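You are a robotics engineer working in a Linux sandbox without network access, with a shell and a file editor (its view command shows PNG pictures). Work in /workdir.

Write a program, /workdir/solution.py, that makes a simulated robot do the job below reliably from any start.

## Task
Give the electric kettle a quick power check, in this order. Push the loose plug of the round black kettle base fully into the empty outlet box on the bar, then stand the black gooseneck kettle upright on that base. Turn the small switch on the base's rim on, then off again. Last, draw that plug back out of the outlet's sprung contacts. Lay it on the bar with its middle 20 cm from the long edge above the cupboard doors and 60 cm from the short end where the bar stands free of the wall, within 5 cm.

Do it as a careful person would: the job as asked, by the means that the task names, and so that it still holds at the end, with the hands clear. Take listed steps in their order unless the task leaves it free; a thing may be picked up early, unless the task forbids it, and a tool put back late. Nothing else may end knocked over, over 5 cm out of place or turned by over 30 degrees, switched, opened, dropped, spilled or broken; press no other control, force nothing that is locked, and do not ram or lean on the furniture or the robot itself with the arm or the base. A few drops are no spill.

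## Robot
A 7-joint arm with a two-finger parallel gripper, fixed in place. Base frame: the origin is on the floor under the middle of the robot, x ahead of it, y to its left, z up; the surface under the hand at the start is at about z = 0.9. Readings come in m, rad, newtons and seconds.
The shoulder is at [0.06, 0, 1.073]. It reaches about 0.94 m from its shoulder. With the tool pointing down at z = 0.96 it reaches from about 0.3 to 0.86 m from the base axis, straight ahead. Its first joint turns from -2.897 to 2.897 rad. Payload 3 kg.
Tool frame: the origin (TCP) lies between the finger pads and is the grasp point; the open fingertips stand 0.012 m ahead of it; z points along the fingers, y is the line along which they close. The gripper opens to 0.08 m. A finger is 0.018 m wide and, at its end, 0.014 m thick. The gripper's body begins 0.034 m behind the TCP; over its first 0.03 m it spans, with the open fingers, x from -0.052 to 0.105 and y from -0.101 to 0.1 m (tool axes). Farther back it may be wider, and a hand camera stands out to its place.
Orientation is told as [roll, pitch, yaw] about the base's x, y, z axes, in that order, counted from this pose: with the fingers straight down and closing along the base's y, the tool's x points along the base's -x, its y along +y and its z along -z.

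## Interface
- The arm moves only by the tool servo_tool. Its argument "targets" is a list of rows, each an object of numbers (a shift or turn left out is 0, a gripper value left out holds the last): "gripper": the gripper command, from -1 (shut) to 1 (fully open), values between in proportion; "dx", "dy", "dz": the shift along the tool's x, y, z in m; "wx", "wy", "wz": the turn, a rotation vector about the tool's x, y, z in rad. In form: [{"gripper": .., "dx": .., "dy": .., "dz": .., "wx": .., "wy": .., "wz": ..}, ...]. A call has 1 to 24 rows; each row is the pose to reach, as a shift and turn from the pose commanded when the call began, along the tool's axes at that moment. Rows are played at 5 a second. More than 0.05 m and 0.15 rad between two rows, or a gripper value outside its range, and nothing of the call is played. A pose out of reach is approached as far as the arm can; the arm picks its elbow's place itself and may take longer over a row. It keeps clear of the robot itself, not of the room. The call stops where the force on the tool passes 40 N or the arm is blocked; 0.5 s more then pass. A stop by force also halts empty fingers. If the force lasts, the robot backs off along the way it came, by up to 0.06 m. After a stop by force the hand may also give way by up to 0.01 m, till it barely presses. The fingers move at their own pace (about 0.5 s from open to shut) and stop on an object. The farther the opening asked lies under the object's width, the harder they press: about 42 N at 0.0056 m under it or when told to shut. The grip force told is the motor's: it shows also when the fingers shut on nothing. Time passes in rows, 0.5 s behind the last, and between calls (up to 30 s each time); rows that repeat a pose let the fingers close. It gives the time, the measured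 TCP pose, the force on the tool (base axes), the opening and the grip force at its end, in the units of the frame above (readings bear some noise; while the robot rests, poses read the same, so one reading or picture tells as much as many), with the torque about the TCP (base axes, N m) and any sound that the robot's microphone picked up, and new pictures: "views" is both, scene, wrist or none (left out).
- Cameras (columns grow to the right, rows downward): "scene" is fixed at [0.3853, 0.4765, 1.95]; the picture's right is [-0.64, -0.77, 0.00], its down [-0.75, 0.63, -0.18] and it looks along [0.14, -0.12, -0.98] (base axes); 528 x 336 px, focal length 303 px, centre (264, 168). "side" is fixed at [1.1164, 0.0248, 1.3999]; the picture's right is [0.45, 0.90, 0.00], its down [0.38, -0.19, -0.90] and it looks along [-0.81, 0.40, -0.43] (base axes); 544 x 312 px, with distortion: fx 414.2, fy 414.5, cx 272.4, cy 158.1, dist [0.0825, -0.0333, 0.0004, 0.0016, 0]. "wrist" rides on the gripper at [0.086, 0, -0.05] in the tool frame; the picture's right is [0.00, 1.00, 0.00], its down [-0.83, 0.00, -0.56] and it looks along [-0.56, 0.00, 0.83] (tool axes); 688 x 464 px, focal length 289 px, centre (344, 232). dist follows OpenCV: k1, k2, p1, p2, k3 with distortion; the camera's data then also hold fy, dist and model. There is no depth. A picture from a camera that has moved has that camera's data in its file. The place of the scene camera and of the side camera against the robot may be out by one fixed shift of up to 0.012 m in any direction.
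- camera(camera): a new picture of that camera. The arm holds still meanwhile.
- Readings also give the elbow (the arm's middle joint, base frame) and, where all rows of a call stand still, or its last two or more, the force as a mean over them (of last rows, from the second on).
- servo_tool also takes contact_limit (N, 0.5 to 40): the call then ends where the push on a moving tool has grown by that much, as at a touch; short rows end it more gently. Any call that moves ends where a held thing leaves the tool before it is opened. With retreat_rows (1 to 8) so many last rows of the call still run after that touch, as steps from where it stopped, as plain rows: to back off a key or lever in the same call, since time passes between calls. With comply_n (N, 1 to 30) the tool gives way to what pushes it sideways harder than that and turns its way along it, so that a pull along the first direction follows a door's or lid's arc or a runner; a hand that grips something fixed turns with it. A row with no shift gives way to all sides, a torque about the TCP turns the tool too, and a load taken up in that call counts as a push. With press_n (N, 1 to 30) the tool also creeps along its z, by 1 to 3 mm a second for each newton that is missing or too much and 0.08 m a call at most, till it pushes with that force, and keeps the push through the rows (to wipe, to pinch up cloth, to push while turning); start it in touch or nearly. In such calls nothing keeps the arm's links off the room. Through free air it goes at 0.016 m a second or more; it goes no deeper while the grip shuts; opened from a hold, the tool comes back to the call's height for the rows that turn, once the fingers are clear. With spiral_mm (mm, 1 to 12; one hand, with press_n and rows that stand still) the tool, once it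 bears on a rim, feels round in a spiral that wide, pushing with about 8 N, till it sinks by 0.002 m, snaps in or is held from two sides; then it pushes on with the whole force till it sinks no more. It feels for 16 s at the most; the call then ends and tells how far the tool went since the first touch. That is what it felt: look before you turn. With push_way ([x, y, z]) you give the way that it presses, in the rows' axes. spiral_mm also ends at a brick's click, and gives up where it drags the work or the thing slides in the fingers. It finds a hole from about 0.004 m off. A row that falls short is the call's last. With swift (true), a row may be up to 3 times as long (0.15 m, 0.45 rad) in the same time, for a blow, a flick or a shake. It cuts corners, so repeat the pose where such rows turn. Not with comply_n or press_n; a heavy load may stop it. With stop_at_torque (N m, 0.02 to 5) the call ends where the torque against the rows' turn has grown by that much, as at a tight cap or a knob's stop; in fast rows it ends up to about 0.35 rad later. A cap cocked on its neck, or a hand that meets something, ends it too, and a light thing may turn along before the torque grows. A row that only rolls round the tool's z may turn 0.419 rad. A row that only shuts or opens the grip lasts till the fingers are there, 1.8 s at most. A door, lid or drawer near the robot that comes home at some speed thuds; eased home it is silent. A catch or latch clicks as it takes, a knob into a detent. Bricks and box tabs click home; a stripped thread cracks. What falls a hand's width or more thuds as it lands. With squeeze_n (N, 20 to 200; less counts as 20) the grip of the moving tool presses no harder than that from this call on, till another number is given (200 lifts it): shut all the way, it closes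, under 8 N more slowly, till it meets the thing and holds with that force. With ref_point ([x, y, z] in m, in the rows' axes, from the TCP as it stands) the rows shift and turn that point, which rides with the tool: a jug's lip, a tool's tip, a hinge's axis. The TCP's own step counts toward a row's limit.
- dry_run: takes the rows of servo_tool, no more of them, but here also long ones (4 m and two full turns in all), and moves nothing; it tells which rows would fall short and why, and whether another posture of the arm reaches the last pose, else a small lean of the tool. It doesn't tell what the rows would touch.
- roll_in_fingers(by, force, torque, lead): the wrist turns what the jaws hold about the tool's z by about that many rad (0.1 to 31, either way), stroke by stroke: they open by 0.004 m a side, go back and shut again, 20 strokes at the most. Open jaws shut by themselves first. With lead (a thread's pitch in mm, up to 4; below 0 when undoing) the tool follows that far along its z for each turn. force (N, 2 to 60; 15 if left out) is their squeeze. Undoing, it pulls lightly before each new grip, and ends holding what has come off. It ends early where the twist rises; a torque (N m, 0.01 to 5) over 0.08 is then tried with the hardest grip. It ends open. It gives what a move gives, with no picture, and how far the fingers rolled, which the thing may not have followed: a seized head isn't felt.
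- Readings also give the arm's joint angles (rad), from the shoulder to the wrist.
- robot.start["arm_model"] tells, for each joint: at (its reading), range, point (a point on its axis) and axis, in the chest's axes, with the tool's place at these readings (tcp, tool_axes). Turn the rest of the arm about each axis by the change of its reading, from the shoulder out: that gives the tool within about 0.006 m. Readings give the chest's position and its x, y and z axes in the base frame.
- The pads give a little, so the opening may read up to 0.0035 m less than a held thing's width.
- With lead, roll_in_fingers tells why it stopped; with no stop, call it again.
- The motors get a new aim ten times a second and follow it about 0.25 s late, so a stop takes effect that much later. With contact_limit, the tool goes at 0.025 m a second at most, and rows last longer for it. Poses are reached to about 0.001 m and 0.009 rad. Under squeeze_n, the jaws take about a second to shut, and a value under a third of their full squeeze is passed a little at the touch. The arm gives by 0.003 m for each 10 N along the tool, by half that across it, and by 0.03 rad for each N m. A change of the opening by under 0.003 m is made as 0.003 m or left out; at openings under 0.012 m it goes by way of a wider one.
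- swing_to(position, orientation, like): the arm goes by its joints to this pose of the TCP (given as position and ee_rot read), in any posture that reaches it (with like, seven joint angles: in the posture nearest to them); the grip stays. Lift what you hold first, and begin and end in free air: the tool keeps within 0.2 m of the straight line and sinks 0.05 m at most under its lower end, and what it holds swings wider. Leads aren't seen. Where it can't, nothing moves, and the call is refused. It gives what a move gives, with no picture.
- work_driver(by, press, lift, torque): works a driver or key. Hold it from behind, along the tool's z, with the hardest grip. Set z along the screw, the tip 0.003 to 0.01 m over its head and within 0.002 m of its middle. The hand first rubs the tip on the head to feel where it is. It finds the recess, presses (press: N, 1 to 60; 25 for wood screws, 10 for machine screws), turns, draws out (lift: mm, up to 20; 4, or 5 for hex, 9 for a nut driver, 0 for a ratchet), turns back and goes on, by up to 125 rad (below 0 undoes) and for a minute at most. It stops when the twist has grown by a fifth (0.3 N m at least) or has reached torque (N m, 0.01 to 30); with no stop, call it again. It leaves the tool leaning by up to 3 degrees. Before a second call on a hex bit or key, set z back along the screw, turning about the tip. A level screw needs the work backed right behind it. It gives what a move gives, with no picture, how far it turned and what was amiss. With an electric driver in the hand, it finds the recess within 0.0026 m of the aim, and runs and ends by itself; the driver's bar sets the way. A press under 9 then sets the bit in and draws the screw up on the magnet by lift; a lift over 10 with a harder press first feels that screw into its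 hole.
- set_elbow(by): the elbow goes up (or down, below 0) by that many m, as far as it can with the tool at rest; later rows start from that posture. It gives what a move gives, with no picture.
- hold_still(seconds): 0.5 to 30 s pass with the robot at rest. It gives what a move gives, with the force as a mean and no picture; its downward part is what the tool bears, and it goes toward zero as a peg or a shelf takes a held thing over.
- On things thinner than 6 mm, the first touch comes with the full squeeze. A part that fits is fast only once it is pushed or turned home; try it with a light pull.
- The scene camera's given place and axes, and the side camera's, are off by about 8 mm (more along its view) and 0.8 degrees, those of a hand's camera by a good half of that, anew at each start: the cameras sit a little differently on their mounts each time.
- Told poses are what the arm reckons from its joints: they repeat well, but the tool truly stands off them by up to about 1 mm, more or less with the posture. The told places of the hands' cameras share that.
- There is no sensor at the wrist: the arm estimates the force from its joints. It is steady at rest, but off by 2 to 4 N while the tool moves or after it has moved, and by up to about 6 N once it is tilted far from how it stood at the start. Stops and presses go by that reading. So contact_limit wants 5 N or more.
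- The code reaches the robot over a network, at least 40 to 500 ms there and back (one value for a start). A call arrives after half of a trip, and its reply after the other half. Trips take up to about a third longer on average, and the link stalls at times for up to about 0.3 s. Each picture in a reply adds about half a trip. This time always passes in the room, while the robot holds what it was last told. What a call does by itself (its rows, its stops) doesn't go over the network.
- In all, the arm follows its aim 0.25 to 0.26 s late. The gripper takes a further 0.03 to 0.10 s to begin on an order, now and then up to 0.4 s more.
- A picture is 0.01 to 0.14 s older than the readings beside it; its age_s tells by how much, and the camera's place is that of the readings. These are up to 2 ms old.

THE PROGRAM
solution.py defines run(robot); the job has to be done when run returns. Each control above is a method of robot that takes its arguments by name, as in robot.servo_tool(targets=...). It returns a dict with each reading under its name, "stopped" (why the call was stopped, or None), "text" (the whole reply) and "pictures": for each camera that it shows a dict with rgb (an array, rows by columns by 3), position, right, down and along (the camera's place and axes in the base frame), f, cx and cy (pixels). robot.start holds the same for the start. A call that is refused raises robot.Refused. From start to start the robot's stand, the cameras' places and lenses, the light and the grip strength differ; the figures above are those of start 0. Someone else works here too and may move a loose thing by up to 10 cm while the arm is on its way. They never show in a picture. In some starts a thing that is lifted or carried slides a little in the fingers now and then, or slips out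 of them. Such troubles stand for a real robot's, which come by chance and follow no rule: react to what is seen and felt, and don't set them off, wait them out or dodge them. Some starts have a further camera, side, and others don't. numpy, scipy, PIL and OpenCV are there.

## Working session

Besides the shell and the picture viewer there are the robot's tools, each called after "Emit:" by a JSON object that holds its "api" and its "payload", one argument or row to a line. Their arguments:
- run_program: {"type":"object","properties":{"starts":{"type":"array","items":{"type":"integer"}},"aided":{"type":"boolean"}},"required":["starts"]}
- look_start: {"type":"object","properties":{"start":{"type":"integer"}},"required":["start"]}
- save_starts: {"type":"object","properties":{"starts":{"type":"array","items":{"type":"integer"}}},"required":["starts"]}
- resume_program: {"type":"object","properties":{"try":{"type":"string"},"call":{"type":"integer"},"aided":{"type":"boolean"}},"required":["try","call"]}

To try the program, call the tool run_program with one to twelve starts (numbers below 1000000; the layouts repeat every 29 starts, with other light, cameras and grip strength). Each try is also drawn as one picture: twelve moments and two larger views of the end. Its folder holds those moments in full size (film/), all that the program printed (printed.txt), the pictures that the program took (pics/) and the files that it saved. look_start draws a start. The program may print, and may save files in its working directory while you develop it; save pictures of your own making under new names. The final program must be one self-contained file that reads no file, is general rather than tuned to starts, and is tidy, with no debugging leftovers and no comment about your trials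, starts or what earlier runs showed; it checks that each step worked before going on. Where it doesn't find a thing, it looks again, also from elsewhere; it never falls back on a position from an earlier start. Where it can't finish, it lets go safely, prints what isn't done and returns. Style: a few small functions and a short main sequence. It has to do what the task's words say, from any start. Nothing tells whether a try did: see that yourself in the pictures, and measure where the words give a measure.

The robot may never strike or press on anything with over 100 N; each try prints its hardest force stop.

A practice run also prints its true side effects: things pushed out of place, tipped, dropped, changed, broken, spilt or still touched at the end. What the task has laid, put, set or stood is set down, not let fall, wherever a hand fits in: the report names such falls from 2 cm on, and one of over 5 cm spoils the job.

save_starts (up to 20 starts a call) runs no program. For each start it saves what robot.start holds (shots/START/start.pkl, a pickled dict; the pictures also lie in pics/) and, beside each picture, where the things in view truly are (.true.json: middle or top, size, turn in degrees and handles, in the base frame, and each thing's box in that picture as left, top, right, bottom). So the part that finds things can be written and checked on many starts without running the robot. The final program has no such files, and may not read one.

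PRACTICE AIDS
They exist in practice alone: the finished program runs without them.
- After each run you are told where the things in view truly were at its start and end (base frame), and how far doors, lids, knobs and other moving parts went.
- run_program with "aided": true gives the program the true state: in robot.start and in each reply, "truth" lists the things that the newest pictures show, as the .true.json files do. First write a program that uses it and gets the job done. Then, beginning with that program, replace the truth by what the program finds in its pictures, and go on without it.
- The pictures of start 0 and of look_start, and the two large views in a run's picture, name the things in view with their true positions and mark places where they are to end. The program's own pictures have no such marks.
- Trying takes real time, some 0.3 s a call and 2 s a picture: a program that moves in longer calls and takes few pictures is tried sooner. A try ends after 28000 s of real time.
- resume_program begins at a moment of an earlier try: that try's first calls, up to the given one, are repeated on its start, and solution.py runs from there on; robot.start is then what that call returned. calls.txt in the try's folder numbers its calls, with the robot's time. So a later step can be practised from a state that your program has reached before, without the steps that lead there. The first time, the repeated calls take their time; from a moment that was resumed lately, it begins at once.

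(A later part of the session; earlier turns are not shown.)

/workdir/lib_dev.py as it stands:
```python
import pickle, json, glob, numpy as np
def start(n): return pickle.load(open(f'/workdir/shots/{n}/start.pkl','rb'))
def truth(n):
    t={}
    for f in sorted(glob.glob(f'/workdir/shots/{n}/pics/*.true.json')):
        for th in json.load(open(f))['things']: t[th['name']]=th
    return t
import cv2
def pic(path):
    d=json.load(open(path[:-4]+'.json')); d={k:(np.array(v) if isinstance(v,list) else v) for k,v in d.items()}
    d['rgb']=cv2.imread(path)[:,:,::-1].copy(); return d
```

```bash
cd /workdir; sed -n '42,200p' runs/011_start2/solution.py; cat runs/011_start2/printed.txt | cut -c1-220; echo; cat runs/012_start2/printed.txt | cut -c1-220
```

```text
def run(robot):
    a = Arm(robot); T = {}
    def rep(tag, r, name=None):
        T.update({t['name']: t for t in r.get('truth', [])})
        t = tru(r, name) if name else None
        print(tag, r['time'], r['position'], 'F', r['force'], 'T', r['ft_torque'], r['finger_gap'], r['grip_force'], '|', t and (t['centre'], t.get('yaw'), t.get('tilt'), t.get('now')), [s[:40] for s in sounds(r) if 'mean' not in s])
    rep('s', robot.start)
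    PL, KE, SW = 'kettle base plug', 'gooseneck kettle', 'kettle switch'
    top = lambda t, az=np.pi/2: lean(az-np.pi, -np.radians(t))
    r = a.go([0.45, 0.3, 1.25], rot(), views='wrist'); rep('look', r)
    plug = np.array(T[PL]['centre']); sock = np.array(T['socket']['centre']); A = np.radians(30)
    g = np.array([plug[0], plug[1], 0.9365]); R = lean(np.pi/2, A)
    r = a.go(g - 0.1*R[:,2], R, hold=1, views='wrist'); rep('pre', r, PL)
    r = a.go(g, R, grip=0.5, step=0.02, hold=1)
    r = a.go(grip=-1, hold=3)
    r = a.go(g+[0,0,0.04], step=0.02, hold=1, views='wrist'); rep('lift', r, PL)
    r = a.go(g+[0.01,0.03,0.05], lean(np.pi*0.8, 0))
    R = top(60, 0); face = sock - [0.011,0,0]
    r = a.go(face - [0.075,0,-0.01], R, hold=1, views='wrist'); rep('front', r, PL)
    r = a.go(face - [0.0175+0.019+0.004,0,0], R, step=0.02, hold=1, views='wrist'); rep('near', r, PL)
    r = a.go(face - [0.0175-0.01,0,0], R, step=0.003, hold=1, views='wrist', contact_limit=30); rep('push', r, PL)
    r = a.go(grip=0.5, hold=2); seat = a.p.copy()
    r = a.go(a.p-0.06*R[:,2], hold=1, views='wrist'); rep('back', r, PL)
    r = a.go([0.55,0.35,1.15], lean(np.pi*0.8,0), grip=1)
    r = a.go([0.45,0.4,1.22], lean(0.4,0), views='wrist'); rep('up', r, KE)
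    k = np.array(T[KE]['centre']) - [0,0.007,0.075]; b = np.array(T["kettle's base"]['top'])
    r = a.go([0.45,0.45,1.15], top(40))
    R = top(80); off = np.array([0,-0.0885,0.098]); g = k+off
    r = a.go(g-0.08*R[:,2], R, hold=1, views='wrist'); rep('pre', r, KE)
    r = a.go(g, R, step=0.02, hold=1, views='wrist'); rep('at', r, KE)
    r = a.go(grip=-1, hold=3, views='wrist'); rep('grip', r, KE)
    r = a.go(g+[0,0,0.04], step=0.005, hold=2, views='wrist'); rep('lift', r, KE)
    r = a.go(b+off+[0,-0.002,0.022], step=0.015, hold=2, views='wrist'); rep('over', r, KE)
    r = a.go(b+off+[0,-0.002,-0.002], step=0.003, hold=2, views='wrist'); rep('down', r, KE)
    r = a.go(grip=1, hold=3, views='wrist'); rep('open', r, KE)
    r = a.go(a.p-0.08*R[:,2], hold=1, views='wrist'); rep('back', r, KE)
    r = a.go([0.40,0.25,1.15], top(40))
    R = lean(0, np.radians(30)); b = np.array(T["kettle's base"]['top'])
    r = a.go(b+[-0.16,0,0.10], R, grip=-1, hold=1, views='wrist'); rep('sw', r, SW)
    p = b+[-0.118,0,0.0095]+[-0.002,0,0.0149]
    r = a.go(p+[0,0,0.005], hold=2, views='wrist'); rep('sw', r, SW)
    for d in range(0,12,2):
        r = a.go(p-[0,0,d*0.001], hold=1, views='wrist', contact_limit=25); rep('press%d'%d, r, SW)
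        if r['stopped']: break
    r = a.go(p+[0,0,0.02], hold=2, views='wrist'); rep('rel', r, SW)
    r = a.go(p+[0,0,0.02], grip=0.2, hold=2, views='wrist'); rep('rel', r, SW); robot.camera(camera='side')
s 0.0 [0.4103, -0.0077, 1.215] F [0.0, 0.0, 0.0] T [0.0, 0.0, 0.0] 0.0799 0.0 | None []
look 2.3 [0.4502, 0.3003, 1.2501] F [2.8, 2.0, 0.9] T [0.01, 0.36, 0.57] 0.0799 0.1 | None []
pre 6.1 [0.6003, 0.2299, 1.0226] F [1.6, -0.3, 2.7] T [-0.06, 0.27, 0.73] 0.0799 0.1 | ([0.6, 0.28, 0.921], 180.0, 1, None) []
lift 11.7 [0.5995, 0.2802, 0.9764] F [2.5, -1.3, 0.4] T [0.11, 0.39, 0.79] 0.036 34.9 | ([0.6, 0.28, 0.961], 180.0, 1, None) []
front 17.5 [0.64, 0.3407, 0.9724] F [1.4, 4.3, 2.6] T [0.07, 0.02, -0.06] 0.036 35.0 | ([0.655, 0.34, 0.972], -90.0, 91, None) []
near 19.0 [0.6741, 0.34, 0.9621] F [1.2, 5.6, 0.6] T [-0.24, 0.12, -0.19] 0.036 35.4 | ([0.689, 0.34, 0.962], -90.0, 91, None) []
push 22.5 [0.698, 0.3402, 0.9627] F [-23.7, -4.5, 2.0] T [-0.02, 0.19, -0.03] 0.036 35.3 | ([0.712, 0.34, 0.962], -90.0, 90, None) ['heard: snap']
back 26.1 [0.6561, 0.3397, 0.9919] F [0.9, 3.8, 1.2] T [-0.1, -0.08, 0.13] 0.06 0.1 | ([0.712, 0.34, 0.962], -90.0, 90, None) []
up 33.3 [0.4502, 0.4004, 1.2204] F [2.7, 3.2, -0.8] T [-0.3, 0.09, 0.56] 0.0799 0.0 | ([0.42, 0.707, 0.975], 90.0, 0, None) []
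pre 39.6 [0.4196, 0.5334, 1.012] F [2.0, 0.2, 2.2] T [-0.17, 0.19, 0.95] 0.0799 0.1 | ([0.42, 0.707, 0.975], 90.0, 0, None) []
at 41.5 [0.4202, 0.6118, 0.9977] F [2.0, -0.1, 1.1] T [0.08, 0.22, 1.0] 0.0799 0.1 | ([0.42, 0.707, 0.975], 90.0, 0, None) []
grip 43.7 [0.4204, 0.6114, 0.998] F [2.3, -0.2, 1.6] T [0.04, 0.14, 1.08] 0.0 29.4 | ([0.42, 0.709, 0.975], 90.0, 0, None) []
lift 47.5 [0.4206, 0.6117, 1.0382] F [0.7, -0.6, -10.0] T [-1.15, 0.37, 0.62] 0.0 29.5 | ([0.422, 0.708, 1.013], 89.0, 1, None) []
over 52.7 [0.4371, 0.334, 1.038] F [3.3, 2.2, -9.8] T [-0.99, 0.33, 1.08] 0.0 29.9 | ([0.439, 0.431, 1.013], 89.0, 1, None) []
down 55.8 [0.4376, 0.3332, 1.0164] F [4.5, -0.3, -0.2] T [-0.56, 0.28, 1.02] 0.0 29.1 | ([0.439, 0.43, 0.993], 89.0, 0, None) []
open 59.5 [0.4377, 0.3327, 1.0157] F [3.1, 1.7, 2.8] T [-0.18, 0.12, 1.01] 0.0797 0.0 | ([0.439, 0.431, 0.993], 89.0, 0, None) []
back 61.0 [0.4372, 0.2548, 1.0283] F [2.7, 0.7, 2.1] T [0.01, 0.31, 1.11] 0.0797 0.1 | ([0.439, 0.431, 0.993], 89.0, 0, None) []
sw 67.4 [0.2771, 0.4242, 1.0177] F [1.9, 3.1, 1.6] T [-0.26, 0.18, 0.23] 0.0 27.6 | ([0.329, 0.426, 0.925], None, None, -0.0) []
sw 69.3 [0.3167, 0.4244, 0.9475] F [0.3, 0.6, 0.9] T [0.03, -0.11, 0.41] 0.0 27.4 | ([0.329, 0.426, 0.925], None, None, -0.0) []
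press0 70.7 [0.3171, 0.4251, 0.9426] F [-0.6, 0.2, 4.0] T [-0.08, -0.15, 0.29] 0.0 27.3 | ([0.329, 0.426, 0.925], None, None, 1.8) []
press2 72.0 [0.3172, 0.4242, 0.9408] F [0.3, 1.1, 2.3] T [0.04, 0.03, 0.44] 0.0 27.2 | ([0.329, 0.426, 0.924], None, None, 5.6) []
press4 73.3 [0.317, 0.4243, 0.9384] F [0.2, 1.8, 1.6] T [-0.05, 0.12, 0.33] 0.0 26.9 | ([0.329, 0.426, 0.922], None, None, 14.0) ['heard: click']
press6 74.7 [0.317, 0.4241, 0.9363] F [1.4, 2.0, 1.6] T [-0.02, 0.2, 0.14] 0.0 27.1 | ([0.329, 0.426, 0.922], None, None, 14.0) []
press8 76.0 [0.317, 0.4242, 0.9362] F [0.6, -1.4, 10.2] T [-0.1, 0.2, 0.12] 0.0 26.8 | ([0.329, 0.426, 0.922], None, None, 14.0) []
press10 77.3 [0.317, 0.4242, 0.9361] F [0.3, -4.9, 18.8] T [-0.12, 0.23, 0.12] 0.0 26.9 | ([0.329, 0.426, 0.922], None, None, 14.0) []
rel 78.9 [0.3167, 0.4247, 0.9628] F [2.2, 1.1, 1.0] T [0.08, 0.0, 0.28] 0.0 27.2 | ([0.329, 0.426, 0.922], None, None, 14.0) []
rel 80.7 [0.3168, 0.4247, 0.9628] F [2.0, 1.1, 0.9] T [0.08, -0.01, 0.29] 0.0485 0.0 | ([0.329, 0.426, 0.922], None, None, 14.0) []

at 83.6 [0.3178, 0.4242, 0.928] F [1.2, 1.8, 1.3] 0.0485 0.1 | ([0.329, 0.426, 0.922], None, None, 14.0) []
grip 86.3 [0.3176, 0.4242, 0.9281] F [1.8, 2.5, 2.3] 0.0257 21.1 | ([0.329, 0.424, 0.922], None, None, 14.0) []
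lift2 87.6 [0.3176, 0.4241, 0.9283] F [-1.0, 1.6, -4.5] 0.0257 21.2 | ([0.329, 0.424, 0.922], None, None, 13.6) []
lift4 88.9 [0.3179, 0.4238, 0.9304] F [-1.1, 2.5, -6.0] 0.0257 20.9 | ([0.33, 0.424, 0.924], None, None, 14.0) []
lift6 90.2 [0.3186, 0.4237, 0.9323] F [1.3, 2.4, -7.6] 0.0257 21.4 | ([0.33, 0.424, 0.926], None, None, 13.9) []
lift8 91.7 [0.3187, 0.4236, 0.9343] F [0.6, 2.1, -7.7] 0.0257 20.9 | ([0.33, 0.424, 0.927], None, None, 13.7) []
rel 93.8 [0.3188, 0.4236, 0.9344] F [0.8, 2.6, 0.8] 0.0478 0.1 | ([0.33, 0.424, 0.922], None, None, 14.0) []
away 95.6 [0.2765, 0.4239, 1.0198] F [2.1, 3.7, 0.2] 0.0478 0.0 | ([0.33, 0.424, 0.922], None, None, 14.0) []
bar 100.1 [0.4206, 0.0987, 1.3289] F [1.2, 0.3, -0.6] 0.0478 0.1 | None []
bar 102.0 [0.5507, 0.1188, 1.328] F [1.6, 1.5, 0.8] 0.0478 0.1 | None []
pre 109.9 [0.6473, 0.3391, 1.061] F [1.8, 3.1, -1.0] 0.0598 0.0 | ([0.712, 0.34, 0.962], -90.0, 90, None) []
[0.351, 0.215, 0.199, 1.993, -0.834, 0.489, -1.948]
at 113.4 [0.6979, 0.3394, 0.961] F [1.7, 2.6, 1.5] 0.0598 0.0 | ([0.712, 0.34, 0.962], -90.0, 90, None) []
grip 115.8 [0.6974, 0.3401, 0.9612] F [2.0, 4.5, 1.1] 0.036 34.6 | ([0.712, 0.34, 0.962], -90.0, 90, None) []
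pull4 117.3 [0.6974, 0.34, 0.9612] F [14.8, 8.2, 1.1] 0.036 35.6 | ([0.712, 0.34, 0.962], -90.0, 90, None) []
pull8 118.9 [0.6952, 0.3398, 0.961] F [20.0, 9.1, 1.2] 0.036 34.6 | ([0.71, 0.34, 0.962], -90.0, 90, None) []
pull12 120.5 [0.6869, 0.3399, 0.9613] F [7.8, 5.7, 0.9] 0.036 34.7 | ([0.702, 0.34, 0.962], -90.0, 90, None) []
pull20 122.3 [0.6777, 0.3394, 0.9605] F [2.8, 3.4, 1.0] 0.036 34.7 | ([0.693, 0.339, 0.961], -90.0, 89, None) ['heard: pop']
pull35 124.6 [0.6626, 0.3394, 0.9609] F [3.0, 2.6, 1.0] 0.036 34.7 | ([0.678, 0.339, 0.962], -90.0, 89, None) []
mid 127.2 [0.5999, 0.2798, 0.9895] F [2.7, 0.0, -0.6] 0.036 35.0 | ([0.609, 0.271, 0.981], -135.0, 52, None) ['the forearm leant on something, up to 10']
over 129.8 [0.5001, 0.2393, 0.9585] F [2.5, 0.0, 0.2] 0.036 34.8 | ([0.5, 0.231, 0.945], -180.0, 27, None) []
STOPPED stopped in row 11: the force on the tool changed by as much as was asked; the commanded pose now lies on the row's line, as far along as the tool got
down 133.0 [0.5003, 0.2392, 0.9326] F [1.5, -1.6, 4.0] 0.036 35.0 | ([0.5, 0.231, 0.92], -180.0, 27, None) ['stopped in row 11: the force on the tool']
open 135.4 [0.5003, 0.2392, 0.9326] F [1.0, -1.4, 3.7] 0.06 0.1 | ([0.507, 0.235, 0.919], 166.0, 27, None) []
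back 136.9 [0.4998, 0.2063, 1.0052] F [2.5, 1.0, -0.6] 0.06 0.1 | ([0.511, 0.238, 0.919], 166.0, 27, None) []
```

```bash
cd /workdir; python - <<'E'
from lib_dev import *
for n in range(0,40):
    t=truth(n); s=start(n)
    g=lambda k,f='centre': t[k].get(f) if k in t else None
    print(n, g('kettle base plug'), g('kettle base plug','yaw'), g('socket'), g('gooseneck kettle'), g('gooseneck kettle','yaw'), g("kettle's base",'top'), g('kettle switch'), s['position'], list(s['pictures']))
E
```

```text
0 [0.65, 0.28, 0.921] 180.0 [0.776, 0.34, 0.962] [0.47, 0.707, 0.975] 90.0 [0.485, 0.425, 0.918] [0.377, 0.425, 0.925] [0.4009, 0.0889, 1.248] ['scene', 'wrist', 'side']
1 [0.6, 0.33, 0.921] 180.0 [0.726, 0.39, 0.962] [0.42, 0.757, 0.975] 90.0 [0.435, 0.475, 0.918] [0.327, 0.475, 0.925] [0.223, 0.4464, 1.2716] ['scene', 'wrist', 'side']
2 [0.6, 0.28, 0.921] 180.0 [0.726, 0.34, 0.962] [0.42, 0.707, 0.975] 90.0 [0.435, 0.425, 0.918] [0.327, 0.425, 0.925] [0.4103, -0.0077, 1.215] ['scene', 'wrist', 'side']
3 [0.65, 0.281, 0.921] 180.0 [0.776, 0.34, 0.962] [0.47, 0.707, 0.975] 90.0 [0.485, 0.425, 0.918] [0.377, 0.425, 0.925] [0.4532, -0.0495, 1.2629] ['scene', 'wrist', 'side']
4 [0.6, 0.33, 0.921] 180.0 [0.726, 0.39, 0.962] [0.42, 0.757, 0.975] 90.0 [0.435, 0.475, 0.918] [0.327, 0.475, 0.925] [0.3999, 0.0936, 1.2291] ['scene', 'wrist', 'side']
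5 [0.6, 0.28, 0.921] 180.0 [0.726, 0.34, 0.962] [0.42, 0.707, 0.975] 90.0 [0.435, 0.425, 0.918] [0.327, 0.425, 0.925] [0.3765, 0.1294, 1.2146] ['scene', 'wrist', 'side']
6 [0.65, 0.28, 0.921] 180.0 [0.776, 0.34, 0.962] [0.47, 0.707, 0.975] 90.0 [0.485, 0.425, 0.918] [0.377, 0.425, 0.925] [0.4786, 0.1936, 1.3176] ['scene', 'wrist', 'side']
7 [0.6, 0.33, 0.921] 180.0 [0.726, 0.39, 0.962] [0.42, 0.757, 0.975] 90.0 [0.435, 0.475, 0.918] [0.327, 0.475, 0.925] [0.4502, 0.2689, 1.2304] ['scene', 'wrist', 'side']
8 [0.6, 0.281, 0.921] 180.0 [0.726, 0.34, 0.962] [0.42, 0.707, 0.975] 90.0 [0.435, 0.425, 0.918] [0.327, 0.425, 0.925] [0.4097, -0.0319, 1.2141] ['scene', 'wrist', 'side']
9 [0.65, 0.28, 0.921] 180.0 [0.776, 0.34, 0.962] [0.47, 0.707, 0.975] 90.0 [0.485, 0.425, 0.918] [0.377, 0.425, 0.925] [0.3654, 0.1688, 1.2299] ['scene', 'wrist', 'side']
10 [0.6, 0.33, 0.921] 180.0 [0.726, 0.39, 0.962] [0.42, 0.757, 0.975] 90.0 [0.435, 0.475, 0.918] [0.327, 0.475, 0.925] [0.387, 0.1941, 1.2175] ['scene', 'wrist', 'side']
11 [0.6, 0.281, 0.921] 180.0 [0.726, 0.34, 0.962] [0.42, 0.707, 0.975] 90.0 [0.435, 0.425, 0.918] [0.327, 0.425, 0.925] [0.098, 0.4095, 1.224] ['scene', 'wrist', 'side']
12 [0.65, 0.28, 0.921] 180.0 [0.776, 0.34, 0.962] [0.47, 0.707, 0.975] 90.0 [0.485, 0.425, 0.918] [0.377, 0.425, 0.925] [0.3614, 0.4192, 1.2967] ['scene', 'wrist', 'side']
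13 [0.6, 0.331, 0.921] 180.0 [0.726, 0.39, 0.962] [0.42, 0.757, 0.975] 90.0 [0.435, 0.475, 0.918] [0.327, 0.475, 0.925] [0.0336, 0.5021, 1.2683] ['scene', 'wrist', 'side']
14 [0.6, 0.28, 0.921] 180.0 [0.726, 0.34, 0.962] [0.42, 0.707, 0.975] 90.0 [0.435, 0.425, 0.918] [0.327, 0.425, 0.925] [0.4368, 0.3339, 1.3096] ['scene', 'wrist', 'side']
15 [0.65, 0.28, 0.921] 180.0 [0.776, 0.34, 0.962] [0.47, 0.707, 0.975] 90.0 [0.485, 0.425, 0.918] [0.377, 0.425, 0.925] [0.4529, 0.1089, 1.2868] ['scene', 'wrist', 'side']
16 [0.6, 0.33, 0.921] 180.0 [0.726, 0.39, 0.962] [0.42, 0.757, 0.975] 90.0 [0.435, 0.475, 0.918] [0.327, 0.475, 0.925] [0.5094, 0.0541, 1.3188] ['scene', 'wrist', 'side']
17 [0.6, 0.28, 0.921] 180.0 [0.726, 0.34, 0.962] [0.42, 0.707, 0.975] 90.0 [0.435, 0.425, 0.918] [0.327, 0.425, 0.925] [0.3985, 0.0986, 1.2448] ['scene', 'wrist', 'side']
18 [0.6, 0.33, 0.921] 180.0 [0.726, 0.39, 0.962] [0.42, 0.757, 0.975] 90.0 [0.435, 0.475, 0.918] [0.327, 0.475, 0.925] [0.2687, 0.4862, 1.2762] ['scene', 'wrist', 'side']
19 [0.6, 0.28, 0.921] 180.0 [0.726, 0.34, 0.962] [0.42, 0.707, 0.975] 90.0 [0.435, 0.425, 0.918] [0.327, 0.425, 0.925] [0.185, 0.5199, 1.2735] ['scene', 'wrist', 'side']
20 [0.6, 0.33, 0.921] 180.0 [0.726, 0.39, 0.962] [0.42, 0.757, 0.975] 90.0 [0.435, 0.475, 0.918] [0.327, 0.475, 0.925] [0.2743, 0.4559, 1.2805] ['scene', 'wrist', 'side']
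21 [0.6, 0.28, 0.921] 180.0 [0.726, 0.34, 0.962] [0.42, 0.707, 0.975] 90.0 [0.435, 0.425, 0.918] [0.327, 0.425, 0.925] [0.3717, 0.3839, 1.257] ['scene', 'wrist', 'side']
22 [0.6, 0.28, 0.921] 180.0 [0.726, 0.34, 0.962] [0.42, 0.707, 0.975] 90.0 [0.435, 0.425, 0.918] [0.327, 0.425, 0.925] [0.4054, 0.293, 1.2187] ['scene', 'wrist', 'side']
23 [0.6, 0.28, 0.921] 180.0 [0.726, 0.34, 0.962] [0.42, 0.707, 0.975] 90.0 [0.435, 0.425, 0.918] [0.327, 0.425, 0.925] [0.3767, 0.0902, 1.2749] ['scene', 'wrist', 'side']
24 [0.6, 0.281, 0.921] 180.0 [0.726, 0.34, 0.962] [0.42, 0.707, 0.975] 90.0 [0.435, 0.425, 0.918] [0.327, 0.425, 0.925] [0.3774, 0.1548, 1.2835] ['scene', 'wrist', 'side']
25 [0.6, 0.281, 0.921] 180.0 [0.726, 0.34, 0.962] [0.42, 0.707, 0.975] 90.0 [0.435, 0.425, 0.918] [0.327, 0.425, 0.925] [0.1153, 0.4566, 1.3209] ['scene', 'wrist', 'side']
26 [0.6, 0.28, 0.921] 180.0 [0.726, 0.34, 0.962] [0.42, 0.707, 0.975] 90.0 [0.435, 0.425, 0.918] [0.327, 0.425, 0.925] [0.3246, 0.2652, 1.2912] ['scene', 'wrist', 'side']
27 [0.6, 0.28, 0.921] 180.0 [0.726, 0.34, 0.962] [0.42, 0.707, 0.975] 90.0 [0.435, 0.425, 0.918] [0.327, 0.425, 0.925] [0.3546, 0.2929, 1.2996] ['scene', 'wrist', 'side']
28 [0.6, 0.28, 0.921] 180.0 [0.726, 0.34, 0.962] [0.42, 0.707, 0.975] 90.0 [0.435, 0.425, 0.918] [0.327, 0.425, 0.925] [0.4329, 0.0514, 1.2358] ['scene', 'wrist', 'side']
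29 [0.65, 0.28, 0.921] 180.0 [0.776, 0.34, 0.962] [0.47, 0.707, 0.975] 90.0 [0.485, 0.425, 0.918] [0.377, 0.425, 0.925] [0.4615, 0.272, 1.2905] ['scene', 'wrist', 'side']
30 [0.6, 0.33, 0.921] 180.0 [0.726, 0.39, 0.962] [0.42, 0.757, 0.975] 90.0 [0.435, 0.475, 0.918] [0.327, 0.475, 0.925] [0.3207, 0.2865, 1.2184] ['scene', 'wrist', 'side']
31 [0.6, 0.28, 0.921] 180.0 [0.726, 0.34, 0.962] [0.42, 0.707, 0.975] 90.0 [0.435, 0.425, 0.918] [0.327, 0.425, 0.925] [0.3554, 0.3665, 1.2376] ['scene', 'wrist', 'side']
32 [0.65, 0.28, 0.921] 180.0 [0.776, 0.34, 0.962] [0.47, 0.707, 0.975] 90.0 [0.485, 0.425, 0.918] [0.377, 0.425, 0.925] [0.4773, 0.0775, 1.2215] ['scene', 'wrist', 'side']
33 [0.6, 0.33, 0.921] 180.0 [0.726, 0.39, 0.962] [0.42, 0.757, 0.975] 90.0 [0.435, 0.475, 0.918] [0.327, 0.475, 0.925] [0.4097, 0.2604, 1.2775] ['scene', 'wrist', 'side']
34 [0.6, 0.28, 0.921] 180.0 [0.726, 0.34, 0.962] [0.42, 0.707, 0.975] 90.0 [0.435, 0.425, 0.918] [0.327, 0.425, 0.925] [0.2003, 0.4624, 1.3025] ['scene', 'wrist', 'side']
35 [0.65, 0.28, 0.921] 180.0 [0.776, 0.34, 0.962] [0.47, 0.707, 0.975] 90.0 [0.485, 0.425, 0.918] [0.377, 0.425, 0.925] [0.4301, 0.07, 1.2458] ['scene', 'wrist', 'side']
36 [0.6, 0.33, 0.921] 180.0 [0.726, 0.39, 0.962] [0.42, 0.757, 0.975] 90.0 [0.435, 0.475, 0.918] [0.327, 0.475, 0.925] [0.3912, 0.2925, 1.216] ['scene', 'wrist', 'side']
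37 [0.6, 0.28, 0.921] 180.0 [0.726, 0.34, 0.962] [0.42, 0.707, 0.975] 90.0 [0.435, 0.425, 0.918] [0.327, 0.425, 0.925] [0.4689, 0.0552, 1.2975] ['scene', 'wrist', 'side']
38 [0.65, 0.28, 0.921] 180.0 [0.776, 0.34, 0.962] [0.47, 0.707, 0.975] 90.0 [0.485, 0.425, 0.918] [0.377, 0.425, 0.925] [0.5348, 0.1311, 1.2454] ['scene', 'wrist', 'side']
39 [0.6, 0.33, 0.921] 180.0 [0.726, 0.39, 0.962] [0.42, 0.757, 0.975] 90.0 [0.435, 0.475, 0.918] [0.327, 0.475, 0.925] [0.4253, 0.0951, 1.2525] ['scene', 'wrist', 'side']
```

```bash
cd /workdir; python -c "
import cv2,scipy,numpy,sys; print(cv2.__version__,scipy.__version__,numpy.__version__,sys.version); print(cv2.SIFT_create())"
cat > arm_dev.py <<'E'
import numpy as np, cv2
from scipy.spatial.transform import Rotation as Rot
UP = np.array([0.0, 0.0, 1.0])
def rot(roll=0.0, pitch=0.0, yaw=0.0):
    return Rot.from_euler('xyz', [roll, pitch, yaw]).as_matrix() @ np.diag([-1.0, 1.0, -1.0])
def lean(az, deg):
    return rot(0, -np.radians(deg), az)
def top(az, deg):
    return lean(az - np.pi, -deg)
def way(az):
    return np.array([np.cos(az), np.sin(az), 0.0])
class Arm:
    def __init__(s, robot):
        s.robot = robot; s.state = robot.start
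        s.p, s.R = s.measured()
    def measured(s):
        return np.array(s.state['position']), rot(*s.state['ee_rot'])
    def follow(s, poses, grip=None, step=0.04, turn=0.13, hold=1, **kw):
        path, (p0, R0) = [], (s.p, s.R)
        for p1, R1 in poses:
            w = Rot.from_matrix(R0.T @ R1).as_rotvec()
            n = max(1, int(np.ceil(max(np.linalg.norm(p1 - p0) / step, np.linalg.norm(w) / turn))))
            path += [(p0 + (p1 - p0) * f, R0 @ Rot.from_rotvec(w * f).as_matrix()) for f in np.arange(1, n + 1) / n]
            p0, R0 = np.array(p1, float), R1
        path += path[-1:] * hold
        views = kw.pop('views', 'none')
        while path:
            part, path = path[:20], path[20:]
            rows = [dict(zip(('dx', 'dy', 'dz', 'wx', 'wy', 'wz'), np.r_[s.R.T @ (p - s.p), Rot.from_matrix(s.R.T @ R).as_rotvec()].tolist())) for p, R in part]
            if grip is not None:
                rows = [dict(r, gripper=grip) for r in rows]
            s.state = s.robot.servo_tool(targets=rows, views='none' if path else views, **kw)
            s.p, s.R = part[-1]
            if s.state['stopped']:
                p, R = s.measured(); s.p = p
                if Rot.from_matrix(s.R.T @ R).magnitude() > 0.025: s.R = R
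                break
        return s.state
    def go(s, p=None, R=None, **kw):
        return s.follow([(s.p if p is None else np.array(p, float), s.R if R is None else R)], **kw)
def sounds(r):
    return [l[:70] for l in r['text'].split('\n') if not l.split(':')[0] in ('time','position','ee_rot','force','ft_torque','finger_gap','grip_force','joint angles','elbow','chest position','chest axes') and not l.startswith('joints allow') and 'mean' not in l]
E
cat arm_dev.py > solution.py; cat >> solution.py <<'E'
import pickle
PL, KE, SW, BA = 'kettle base plug', 'gooseneck kettle', 'kettle switch', "kettle's base"
def run(robot):
    a = Arm(robot); T = {}; LOG = []; f = open('log.txt', 'w')
    def rep(tag, name=None):
        r = a.state
        for t in r.get('truth', []):
            o = T.get(t['name']); c = lambda t: np.array(t.get('centre', t.get('top')))
            if o and t['name'] in (PL, KE, BA) and t['name'] != name and np.linalg.norm(c(t) - c(o)) > 0.012: print('MOVED', tag, t['name'], c(o), c(t), t.get('yaw'))
            T[t['name']] = t
        t = T.get(name)
        s = sounds(r)
        print(tag, r['time'], r['position'], 'F', r['force'], r['finger_gap'], '|', t and (t.get('centre'), t.get('yaw'), t.get('tilt'), t.get('now')), s, r['joint angles'], file=f, flush=True)
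        if s and not all(x.startswith(('heard', 'stopped in row')) for x in s): print(tag, s)
        LOG.append((tag, {k: v for k, v in r.items() if k != 'pictures'}, {k: v for k, v in r['pictures'].items() if k == 'wrist'}))
    def shot(tag, p, R, name=None, **kw):
        a.go(p, R, views='wrist', **kw); rep(tag, name)
    try:
        rep('start')
        a.go(np.r_[a.p[:2], 1.37])
        for az, r, yaw, ln in ((1.0, 0.45, 1.0, -12), (0.5, 0.40, 0.3, -5), (0.0, 0.42, -0.1, -15), (-0.45, 0.45, -0.9, -15), (0.35, 0.55, 1.2, -10)):
            shot('survey', way(az) * r + UP * 1.37, lean(yaw, ln))
        face = np.array(T['socket']['centre']) - [0.011, 0, 0]
        def view(tag, target, az, ln, dist, name=None):
            R = lean(az, ln); shot(tag, target - R @ (np.array([0.086, 0, -0.05]) + dist * np.array([-0.5625, 0, 0.8268])), R, name)
        view('sock', face, 0.6, 15, 0.25); view('sock', face, -0.5, 20, 0.2)
        view('base', np.array(T[BA]['top']), 0.4, -15, 0.28)
        for k in range(3):
            plug = np.array(T[PL]['centre']); az = np.radians(T[PL]['yaw'] - 90)
            view('plug', plug, az - 0.9, 0, 0.22, PL)
            g = np.r_[plug[:2], 0.9365]; R = lean(az, 30)
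            shot('pre', g - 0.08 * R[:, 2], R, PL, grip=0.6)
            if np.linalg.norm(np.array(T[PL]['centre']) - plug) > 0.004: print('moved plug', plug, T[PL]); continue
            shot('at', g, R, PL, step=0.02)
            if np.linalg.norm(np.array(T[PL]['centre']) - plug) > 0.004: print('moved plug late', plug, T[PL]); a.go(g - 0.08 * R[:, 2]); continue
            break
        def inhand(tag, name):
            p, R = a.measured(); t = T[name]; print(tag, (R.T @ (np.array(t['centre']) - p) * 1000).round(), t['yaw'], t['tilt'], a.state['finger_gap'], end=' ; ')
        a.go(grip=-1, hold=3)
        shot('lift', g + [0, 0, 0.025], R, PL, step=0.02); inhand('lift', PL)
        shot('mid', g + [0.01, 0.03, 0.04], lean(np.pi * 0.8, 0), PL); inhand('mid', PL)
        R = top(0, 60)
        shot('front', face - [0.06, 0, -0.005], R, PL); inhand('front', PL)
        d = a.measured()[0] - np.array(T[PL]['centre'])
        if a.state['finger_gap'] < 0.02: print('LOST'); return
        shot('near', face + d - [0.027, 0, 0], R, PL, step=0.02); inhand('near', PL)
        shot('push', face + d + [0.007, 0, 0], R, PL, step=0.003, contact_limit=30); print(sounds(a.state)[-1:], T[PL]['centre'])
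        a.go(grip=0.5, hold=2)
        shot('back', a.p - 0.06 * R[:, 2], R, PL)
        a.follow([(face + [-0.14, 0, 0.2], lean(np.pi * 0.8, 0))], grip=1)
        view('base', np.array(T[BA]['top']), 1.2, -10, 0.33)
        k = np.array(T[KE]['centre'])
        view('ket', k, 0.7, 0, 0.36, KE)
        for i in range(3):
            kc = np.array(T[KE]['centre']); az = np.radians(T[KE]['yaw']); k = kc - way(az) * 0.007 - UP * 0.075
            view('ket', kc, az + 0.3, 0, 0.36, KE)
            a.go(k - way(az) * 0.25 + UP * 0.25, top(az, 40))
            R = top(az, 80); off = -way(az) * 0.0885 + UP * 0.098; g = k + off
            shot('kpre', g - 0.08 * R[:, 2], R, KE)
            if np.linalg.norm(np.array(T[KE]['centre']) - kc) > 0.004: print('moved kettle', kc, T[KE]); a.go(k - way(az) * 0.25 + UP * 0.25, top(az, 40)); continue
            break
        shot('kat', g, R, KE, step=0.02)
        shot('kgrip', g, R, KE, grip=-1, hold=3); inhand('kgrip', KE)
        shot('klift', g + UP * 0.04, R, KE, step=0.005, hold=2); inhand('klift', KE)
        b = np.array(T[BA]['top'])
        shot('kover', b + off + UP * 0.022, R, KE, step=0.015, hold=2); inhand('kover', KE)
        b = np.array(T[BA]['top']); k = np.array(T[KE]['centre']) - way(az) * 0.007 - UP * 0.075
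        shot('kdown', a.p + b - k - UP * 0.003, R, KE, step=0.003, hold=2)
        a.go(grip=1, hold=3)
        shot('kback', a.p - 0.08 * R[:, 2], R, KE); print(T[KE]['centre'], T[KE]['tilt'], T[BA]['top'])
        a.go(b + [-0.035, -0.175, 0.23], top(az, 40))
        R = lean(0, 30); b = np.array(T[BA]['top'])
        shot('sw', b + [-0.16, 0, 0.10], R, SW, grip=-1)
        b = np.array(T[BA]['top']); p = b + [-0.118, 0, 0.0244]
        shot('sw', p + UP * 0.008, R, SW)
        shot('on', p - UP * 0.008, R, SW, step=0.002, contact_limit=20); print('on', T[SW]['now'], a.state['force'], end=' ')
        a.go(p + UP * 0.015); R = lean(0, 36); g = b + [-0.117, 0, 0.0105]
        shot('open', g - 0.025 * R[:, 2], R, SW, grip=0.2)
        a.go(g, R, step=0.01); shot('pinch', g, R, SW, grip=-1, hold=4, squeeze_n=30)
        piv = b + [-0.092, 0, 0.007]
        for d in (6, 11, 15):
            Q = Rot.from_rotvec([0, np.radians(d), 0]).as_matrix()
            shot('off%d' % d, piv + Q @ (g - piv), Q @ R, SW, turn=0.04); print('off', d, T[SW]['now'], a.state['force'][2], end=' ')
        a.go(grip=0.2, hold=2, squeeze_n=200)
        shot('away', b + [-0.17, 0, 0.11], R, SW); print('end', T[SW]['now'])
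        a.follow([(b + [-0.12, -0.12, 0.3], lean(0.3, 0)), (face + [-0.12, -0.08, 0.25], lean(1.7, 0))])
        R = top(0, 30); g = face + [-0.0175, 0, 0.002]
        shot('upre', g + [-0.03, 0, 0.1], R, PL, grip=0.5)
        a.go(g - 0.02 * R[:, 2], R); shot('uat', g, R, PL, step=0.005, contact_limit=6)
        a.go(grip=-1, hold=3)
        shot('pull', g - [0.03, 0, 0], R, PL, step=0.003); print(sounds(a.state), end=' '); inhand('pull', PL)
        shot('umid', g + [-0.075, -0.04, 0.03], lean(np.pi * 0.8, 0), PL, step=0.02)
        R = lean(np.pi / 2, 25); goal = face + [-0.235, -0.09, 0]
        shot('over', np.r_[goal[:2], 0.955], R, PL, step=0.02); inhand('over', PL)
        shot('down', np.r_[goal[:2], 0.915], R, PL, step=0.003, contact_limit=5)
        a.go(grip=0.5, hold=3)
        shot('end', a.p - 0.08 * R[:, 2], R, PL); print('end', goal[:2], T[PL]['centre'], T[PL]['tilt'])
    finally:
        pickle.dump(LOG, open('log.pkl', 'wb'))
E
```

```text
4.12.0 1.16.1 2.3.5 3.13.15 (main, Aug  5 2026, 12:25:43) [GCC 15.3.0]
< cv2.SIFT 0x7f1aead9d7d0>
```

Emit:
{"api": "run_program", "payload": {
  "starts": [3],
  "aided": true
}}

```text
start 3: the program ran to its end; ended at 136 s after 64 calls; force stops 0; side effects: none; picture: runs/013_start3/film.png
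truly, at the start (base frame, m): kettle base plug middle [0.65, 0.281, 0.921], turned 180.0 degrees; socket middle [0.776, 0.34, 0.962], turned -90.0 degrees; gooseneck kettle middle [0.47, 0.707, 0.975], turned 90.0 degrees; kettle's base top [0.485, 0.425, 0.918], turned 90.0 degrees; kettle switch middle [0.377, 0.425, 0.925], turned to -0.0 degrees (shut 0.0, open 14.0); hopper lid middle [0.535, -0.16, 1.256], turned 90.0 degrees; grinder switch middle [0.438, -0.16, 1.102], turned to 0.0 degrees (shut 0.0, open 60.0); burr grinder middle [0.513, -0.16, 1.074], turned 90.0 degrees; steel grounds cup middle [0.47, -0.16, 0.957], turned 90.0 degrees; dosing cup middle [0.4, -0.03, 0.925], turned 90.0 degrees; dial middle [0.4, -0.29, 0.948], turned to 0.0 degrees (shut 0.0, open 355.0); kitchen timer middle [0.4, -0.29, 0.917], turned -100.0 degrees; burr grinder cord middle [0.683, -0.038, 0.906]; lid middle [0.72, -0.275, 1.017], turned -90.0 degrees; burr grinder plug middle [0.762, 0.02, 0.962], turned -90.0 degrees
truly, at the end (base frame, m): kettle base plug middle [0.762, 0.34, 0.962], turned -90.0 degrees; socket middle [0.776, 0.34, 0.962], turned -90.0 degrees; gooseneck kettle middle [0.47, 0.707, 0.975], turned 90.0 degrees; kettle's base top [0.486, 0.425, 0.918], turned 89.0 degrees; kettle switch middle [0.378, 0.426, 0.925], turned to -0.0 degrees (shut 0.0, open 14.0); kettle base middle [0.469, 0.425, 0.912], turned 89.0 degrees; kettle lid middle [0.47, 0.7, 1.059], turned 90.0 degrees; kettle base cord middle [0.67, 0.377, 0.91]; mug middle [0.72, 0.57, 0.947], turned -70.0 degrees
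truly, parts that move: kettle switch turns from 0 (shut) to 14 (open) degrees: -0 at the start, -0 to -0 on the way, -0 at the end; grinder switch turns from 0 (shut) to 60 (open) degrees: 0 at the start, 0 to 0 on the way, 0 at the end; dial turns from 0 (shut) to 355 (open) degrees: 0 at the start, 0 to 0 on the way, 0 at the end
lift [ 8. -1. 13.] 180.0 1 0.036 ; mid [ 8.  1. 13.] -127.0 31 0.036 ; front [ 8. -0. 13.] -90.0 91 0.0361 ; near [ 8. -1. 13.] -90.0 91 0.036 ; ['heard: snap'] [0.762, 0.34, 0.962]
ket ['out of reach, approached as far as the arm can: row 4 (row 4: the arm ']
kgrip [-8.  7. 85.] 90.0 0 0.0 ; klift [-47.   7.  91.] 90.0 0 0.0 ; kover [  1.  -9. 363.] 90.0 0 0.0 ; kdown ['out of reach, approached as far as the arm can: row 1 (row 1: the arm ']
kback ['out of reach, approached as far as the arm can: row 1 (row 1: the arm ']
[0.47, 0.707, 0.975] 0 [0.486, 0.425, 0.918]
sw ['out of reach, approached as far as the arm can: row 11 (row 11: joint ']
on -0.0 [-1.2, -1.8, 2.8] open ['out of reach, approached as far as the arm can: row 1 (row 1: joint 7 ']
off 6 -0.0 -0.4 off 11 -0.0 0.5 off 15 -0.0 0.7 away ['out of reach, approached as far as the arm can: row 3 (row 3: joint 7 ']
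end -0.0
upre ['out of reach, approached as far as the arm can: row 1 (row 1: joint 2,']
pull ['out of reach, approached as far as the arm can: row 3 (row 3: joint 7 ']
['out of reach, approached as far as the arm can: row 3 (row 3: joint 7 '] pull [-554.   90.   67.] -90.0 90 0.0 ; over [141. 257. 295.] -90.0 90 0.0 ; end [0.53 0.25] [0.762, 0.34, 0.962] 90
```

```bash
cd /workdir; ls runs/013_start3; cut -c1-260 runs/013_start3/log.txt | sed -n 1,26p; python - <<'E'
import pickle
L=pickle.load(open('runs/013_start3/log.pkl','rb'))
for tag,r,p in L:
    if 'out of reach' in r['text']:
        print(tag, r['stopped'], [l for l in r['text'].split('\n') if 'reach' in l or 'allow' in l]); break
print(L[1][1]['text']); print(L[0][1]['arm_model']['range'], L[1][2]['wrist'].keys())
E
```

```text
calls.txt
film
film.png
log.pkl
log.txt
pics
printed.txt
solution.py
start 0.0 [0.4532, -0.0495, 1.2629] F [0.0, 0.0, 0.0] 0.0799 | None [] [-0.028, -0.492, -0.072, 2.07, -0.035, 1.564, -0.091]
survey 4.5 [0.2432, 0.3784, 1.3701] F [0.5, -1.6, 0.1] 0.0799 | None [] [0.389, -0.183, 0.602, 1.412, 0.115, 2.093, 0.021]
survey 6.5 [0.3507, 0.1918, 1.3699] F [1.8, -2.6, -0.6] 0.0799 | None [] [0.164, -0.48, 0.255, 1.73, 0.138, 1.963, 0.133]
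survey 8.7 [0.4198, -0.0002, 1.3701] F [1.3, 0.8, -0.1] 0.0799 | None [] [-0.016, -0.298, 0.0, 1.567, 0.026, 2.133, 0.096]
survey 10.9 [0.4055, -0.196, 1.3701] F [0.2, -1.5, 0.5] 0.0799 | None [] [-0.269, -0.204, -0.248, 1.468, 0.059, 2.114, 0.422]
survey 15.1 [0.5161, 0.1886, 1.3694] F [1.2, -0.9, -0.8] 0.0799 | None [] [0.251, 0.033, 0.206, 1.222, -0.134, 2.014, -0.792]
sock 17.7 [0.6877, 0.2876, 1.0984] F [-0.1, -1.6, 0.6] 0.0799 | None [] [0.262, 0.288, 0.178, 1.696, -0.005, 0.906, -0.173]
sock 20.3 [0.7082, 0.3709, 1.0606] F [1.6, -1.3, -0.6] 0.0799 | None [] [0.625, 0.559, -0.052, 1.358, -0.318, 1.084, 1.213]
base 22.9 [0.4642, 0.4163, 1.1115] F [0.8, 0.6, -0.3] 0.0799 | None [] [0.564, 0.236, 0.23, 1.627, 0.045, 1.527, 0.387]
plug 25.0 [0.6204, 0.2568, 1.0524] F [1.5, 2.0, -0.7] 0.0799 | ([0.65, 0.281, 0.921], 180.0, 1, None) [] [0.333, 0.223, 0.105, 1.827, -0.03, 1.096, -0.218]
pre 27.4 [0.6495, 0.2405, 1.0059] F [1.4, -1.8, 2.9] 0.064 | ([0.65, 0.281, 0.921], 180.0, 1, None) [] [0.038, 0.286, 0.265, 1.941, 0.581, 0.855, -1.656]
at 29.0 [0.6497, 0.2811, 0.9367] F [0.0, -1.1, 3.0] 0.064 | ([0.65, 0.281, 0.921], 180.0, 1, None) [] [0.093, 0.429, 0.295, 1.93, 0.595, 0.698, -1.663]
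lift 32.2 [0.6494, 0.2812, 0.9616] F [0.7, -0.3, 1.2] 0.036 | ([0.65, 0.281, 0.946], 180.0, 1, None) [] [0.091, 0.387, 0.293, 1.925, 0.581, 0.74, -1.632]
mid 34.8 [0.66, 0.311, 0.976] F [0.6, -0.4, -1.9] 0.036 | ([0.666, 0.306, 0.963], -127.0, 31, None) [] [0.279, 0.485, 0.234, 1.653, -0.126, 1.016, -1.958]
front 37.6 [0.7042, 0.3406, 0.9667] F [0.0, -0.3, 3.6] 0.0361 | ([0.719, 0.341, 0.967], -90.0, 91, None) [] [0.782, 0.513, -0.333, 1.808, -1.833, 0.337, -0.89]
near 38.6 [0.7221, 0.3394, 0.9605] F [-0.9, 0.4, 2.8] 0.036 | ([0.737, 0.34, 0.961], -90.0, 91, None) [] [0.757, 0.565, -0.332, 1.744, -1.831, 0.316, -0.897]
push 41.8 [0.7471, 0.3405, 0.9617] F [-25.3, -5.3, 7.6] 0.036 | ([0.762, 0.34, 0.962], -90.0, 90, None) ['heard: snap'] [0.717, 0.628, -0.323, 1.649, -1.754, 0.283, -0.981]
back 45.2 [0.7045, 0.3401, 0.9909] F [0.4, -0.7, 2.5] 0.0601 | ([0.762, 0.34, 0.962], -90.0, 90, None) [] [0.775, 0.469, -0.326, 1.82, -1.78, 0.335, -0.969]
base 50.9 [0.464, 0.3695, 1.1545] F [-0.1, -1.5, -1.2] 0.0799 | None [] [0.691, 0.056, 0.077, 1.756, -0.075, 1.487, -0.415]
ket 53.5 [0.3796, 0.6319, 1.2224] F [0.2, -0.2, 0.6] 0.0799 | ([0.47, 0.707, 0.975], 90.0, 0, None) [] [1.021, 0.681, 0.183, 0.682, -0.119, 1.784, 0.44]
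ket 54.9 [0.4162, 0.6193, 1.2211] F [0.6, 1.1, 1.9] 0.0799 | ([0.47, 0.707, 0.975], 90.0, 0, None) ['out of reach, approached as far as the arm can: row 4 (row 4: the arm '] [0.991, 0.822, 0.197, 0.433, -0.148, 1.888, 0.028]
kpre 62.7 [0.3473, 0.603, 1.0107] F [1.3, -2.0, 4.8] 0.0799 | ([0.47, 0.707, 0.975], 90.0, 0, None) [] [0.899, 0.274, 0.312, 2.162, -2.494, 0.817, -0.487]
kat 64.3 [0.4051, 0.6563, 0.9968] F [-0.1, -2.1, 5.2] 0.0799 | ([0.47, 0.707, 0.975], 90.0, 0, None) [] [0.878, 0.482, 0.284, 1.887, -2.539, 0.747, -0.541]
kgrip 66.1 [0.4051, 0.6562, 0.9969] F [0.0, -2.1, 5.3] 0.0 | ([0.47, 0.707, 0.975], 90.0, 0, None) [] [0.878, 0.482, 0.284, 1.887, -2.539, 0.747, -0.539]
klift 68.9 [0.4052, 0.6559, 1.0368] F [1.2, -1.2, 5.9] 0.0 | ([0.47, 0.707, 0.975], 90.0, 0, None) [] [0.869, 0.415, 0.286, 1.88, -2.489, 0.682, -0.592]
kover 74.2 [0.2148, 0.4562, 1.0353] F [1.9, -2.5, 6.5] 0.0 | ([0.47, 0.707, 0.975], 90.0, 0, None) [] [0.986, -0.283, 0.435, 2.73, -2.25, 0.834, -0.426]
ket None ['out of reach, approached as far as the arm can: row 4 (row 4: the arm is stretched; short by 0.014 m and 0.122 rad)', "joints allow a turn about the tool's z of: [2.094, -3.665]"]
time: 4.5
position: [0.2432, 0.3784, 1.3701]
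ee_rot: [0.003, 0.213, 1.0]
force: [0.5, -1.6, 0.1]
ft_torque: [0.17, 0.0, 0.02]
finger_gap: 0.0799
grip_force: 0.0
joint angles: [0.389, -0.183, 0.602, 1.412, 0.115, 2.093, 0.021]
elbow: [0.051, 0.0471, 1.3959]
joints allow a turn about the tool's z of: [2.094, -3.665]
chest position: [-0.0001, 0.0, 1.0729]
chest axes: [[1.0, 0.0001, -0.0001], [-0.0001, 1.0, 0.0001], [0.0001, -0.0001, 1.0]]
[[-2.86234, 2.86234], [-1.72788, 1.72788], [-2.86234, 2.86234], [0.10472, 3.03687], [-2.86234, 2.86234], [-0.57596, 3.12414], [-3.64774, 2.07694]] dict_keys(['position', 'right', 'down', 'along', 'f', 'cx', 'cy', 'age_s', 'rgb'])
```

```bash
cd /workdir; python - <<'E'
s=open('solution.py').read(); a=open('arm_dev.py').read()
body=s[len(a):]
a=a.replace("if s.state['stopped']:","if s.state['stopped'] or 'out of reach' in s.state['text']:")
open('arm_dev.py','w').write(a)
body=body.replace("view('ket', k, 0.7, 0, 0.36, KE)","view('ket', k, 0.6, 10, 0.33, KE)").replace("view('ket', kc, az + 0.3, 0, 0.36, KE)","view('ket', kc, az + 0.1, 15, 0.33, KE)")
open('aided_body.py','w').write(body)
open('solution.py','w').write(a+body)
E
```

```text
(no output)
```

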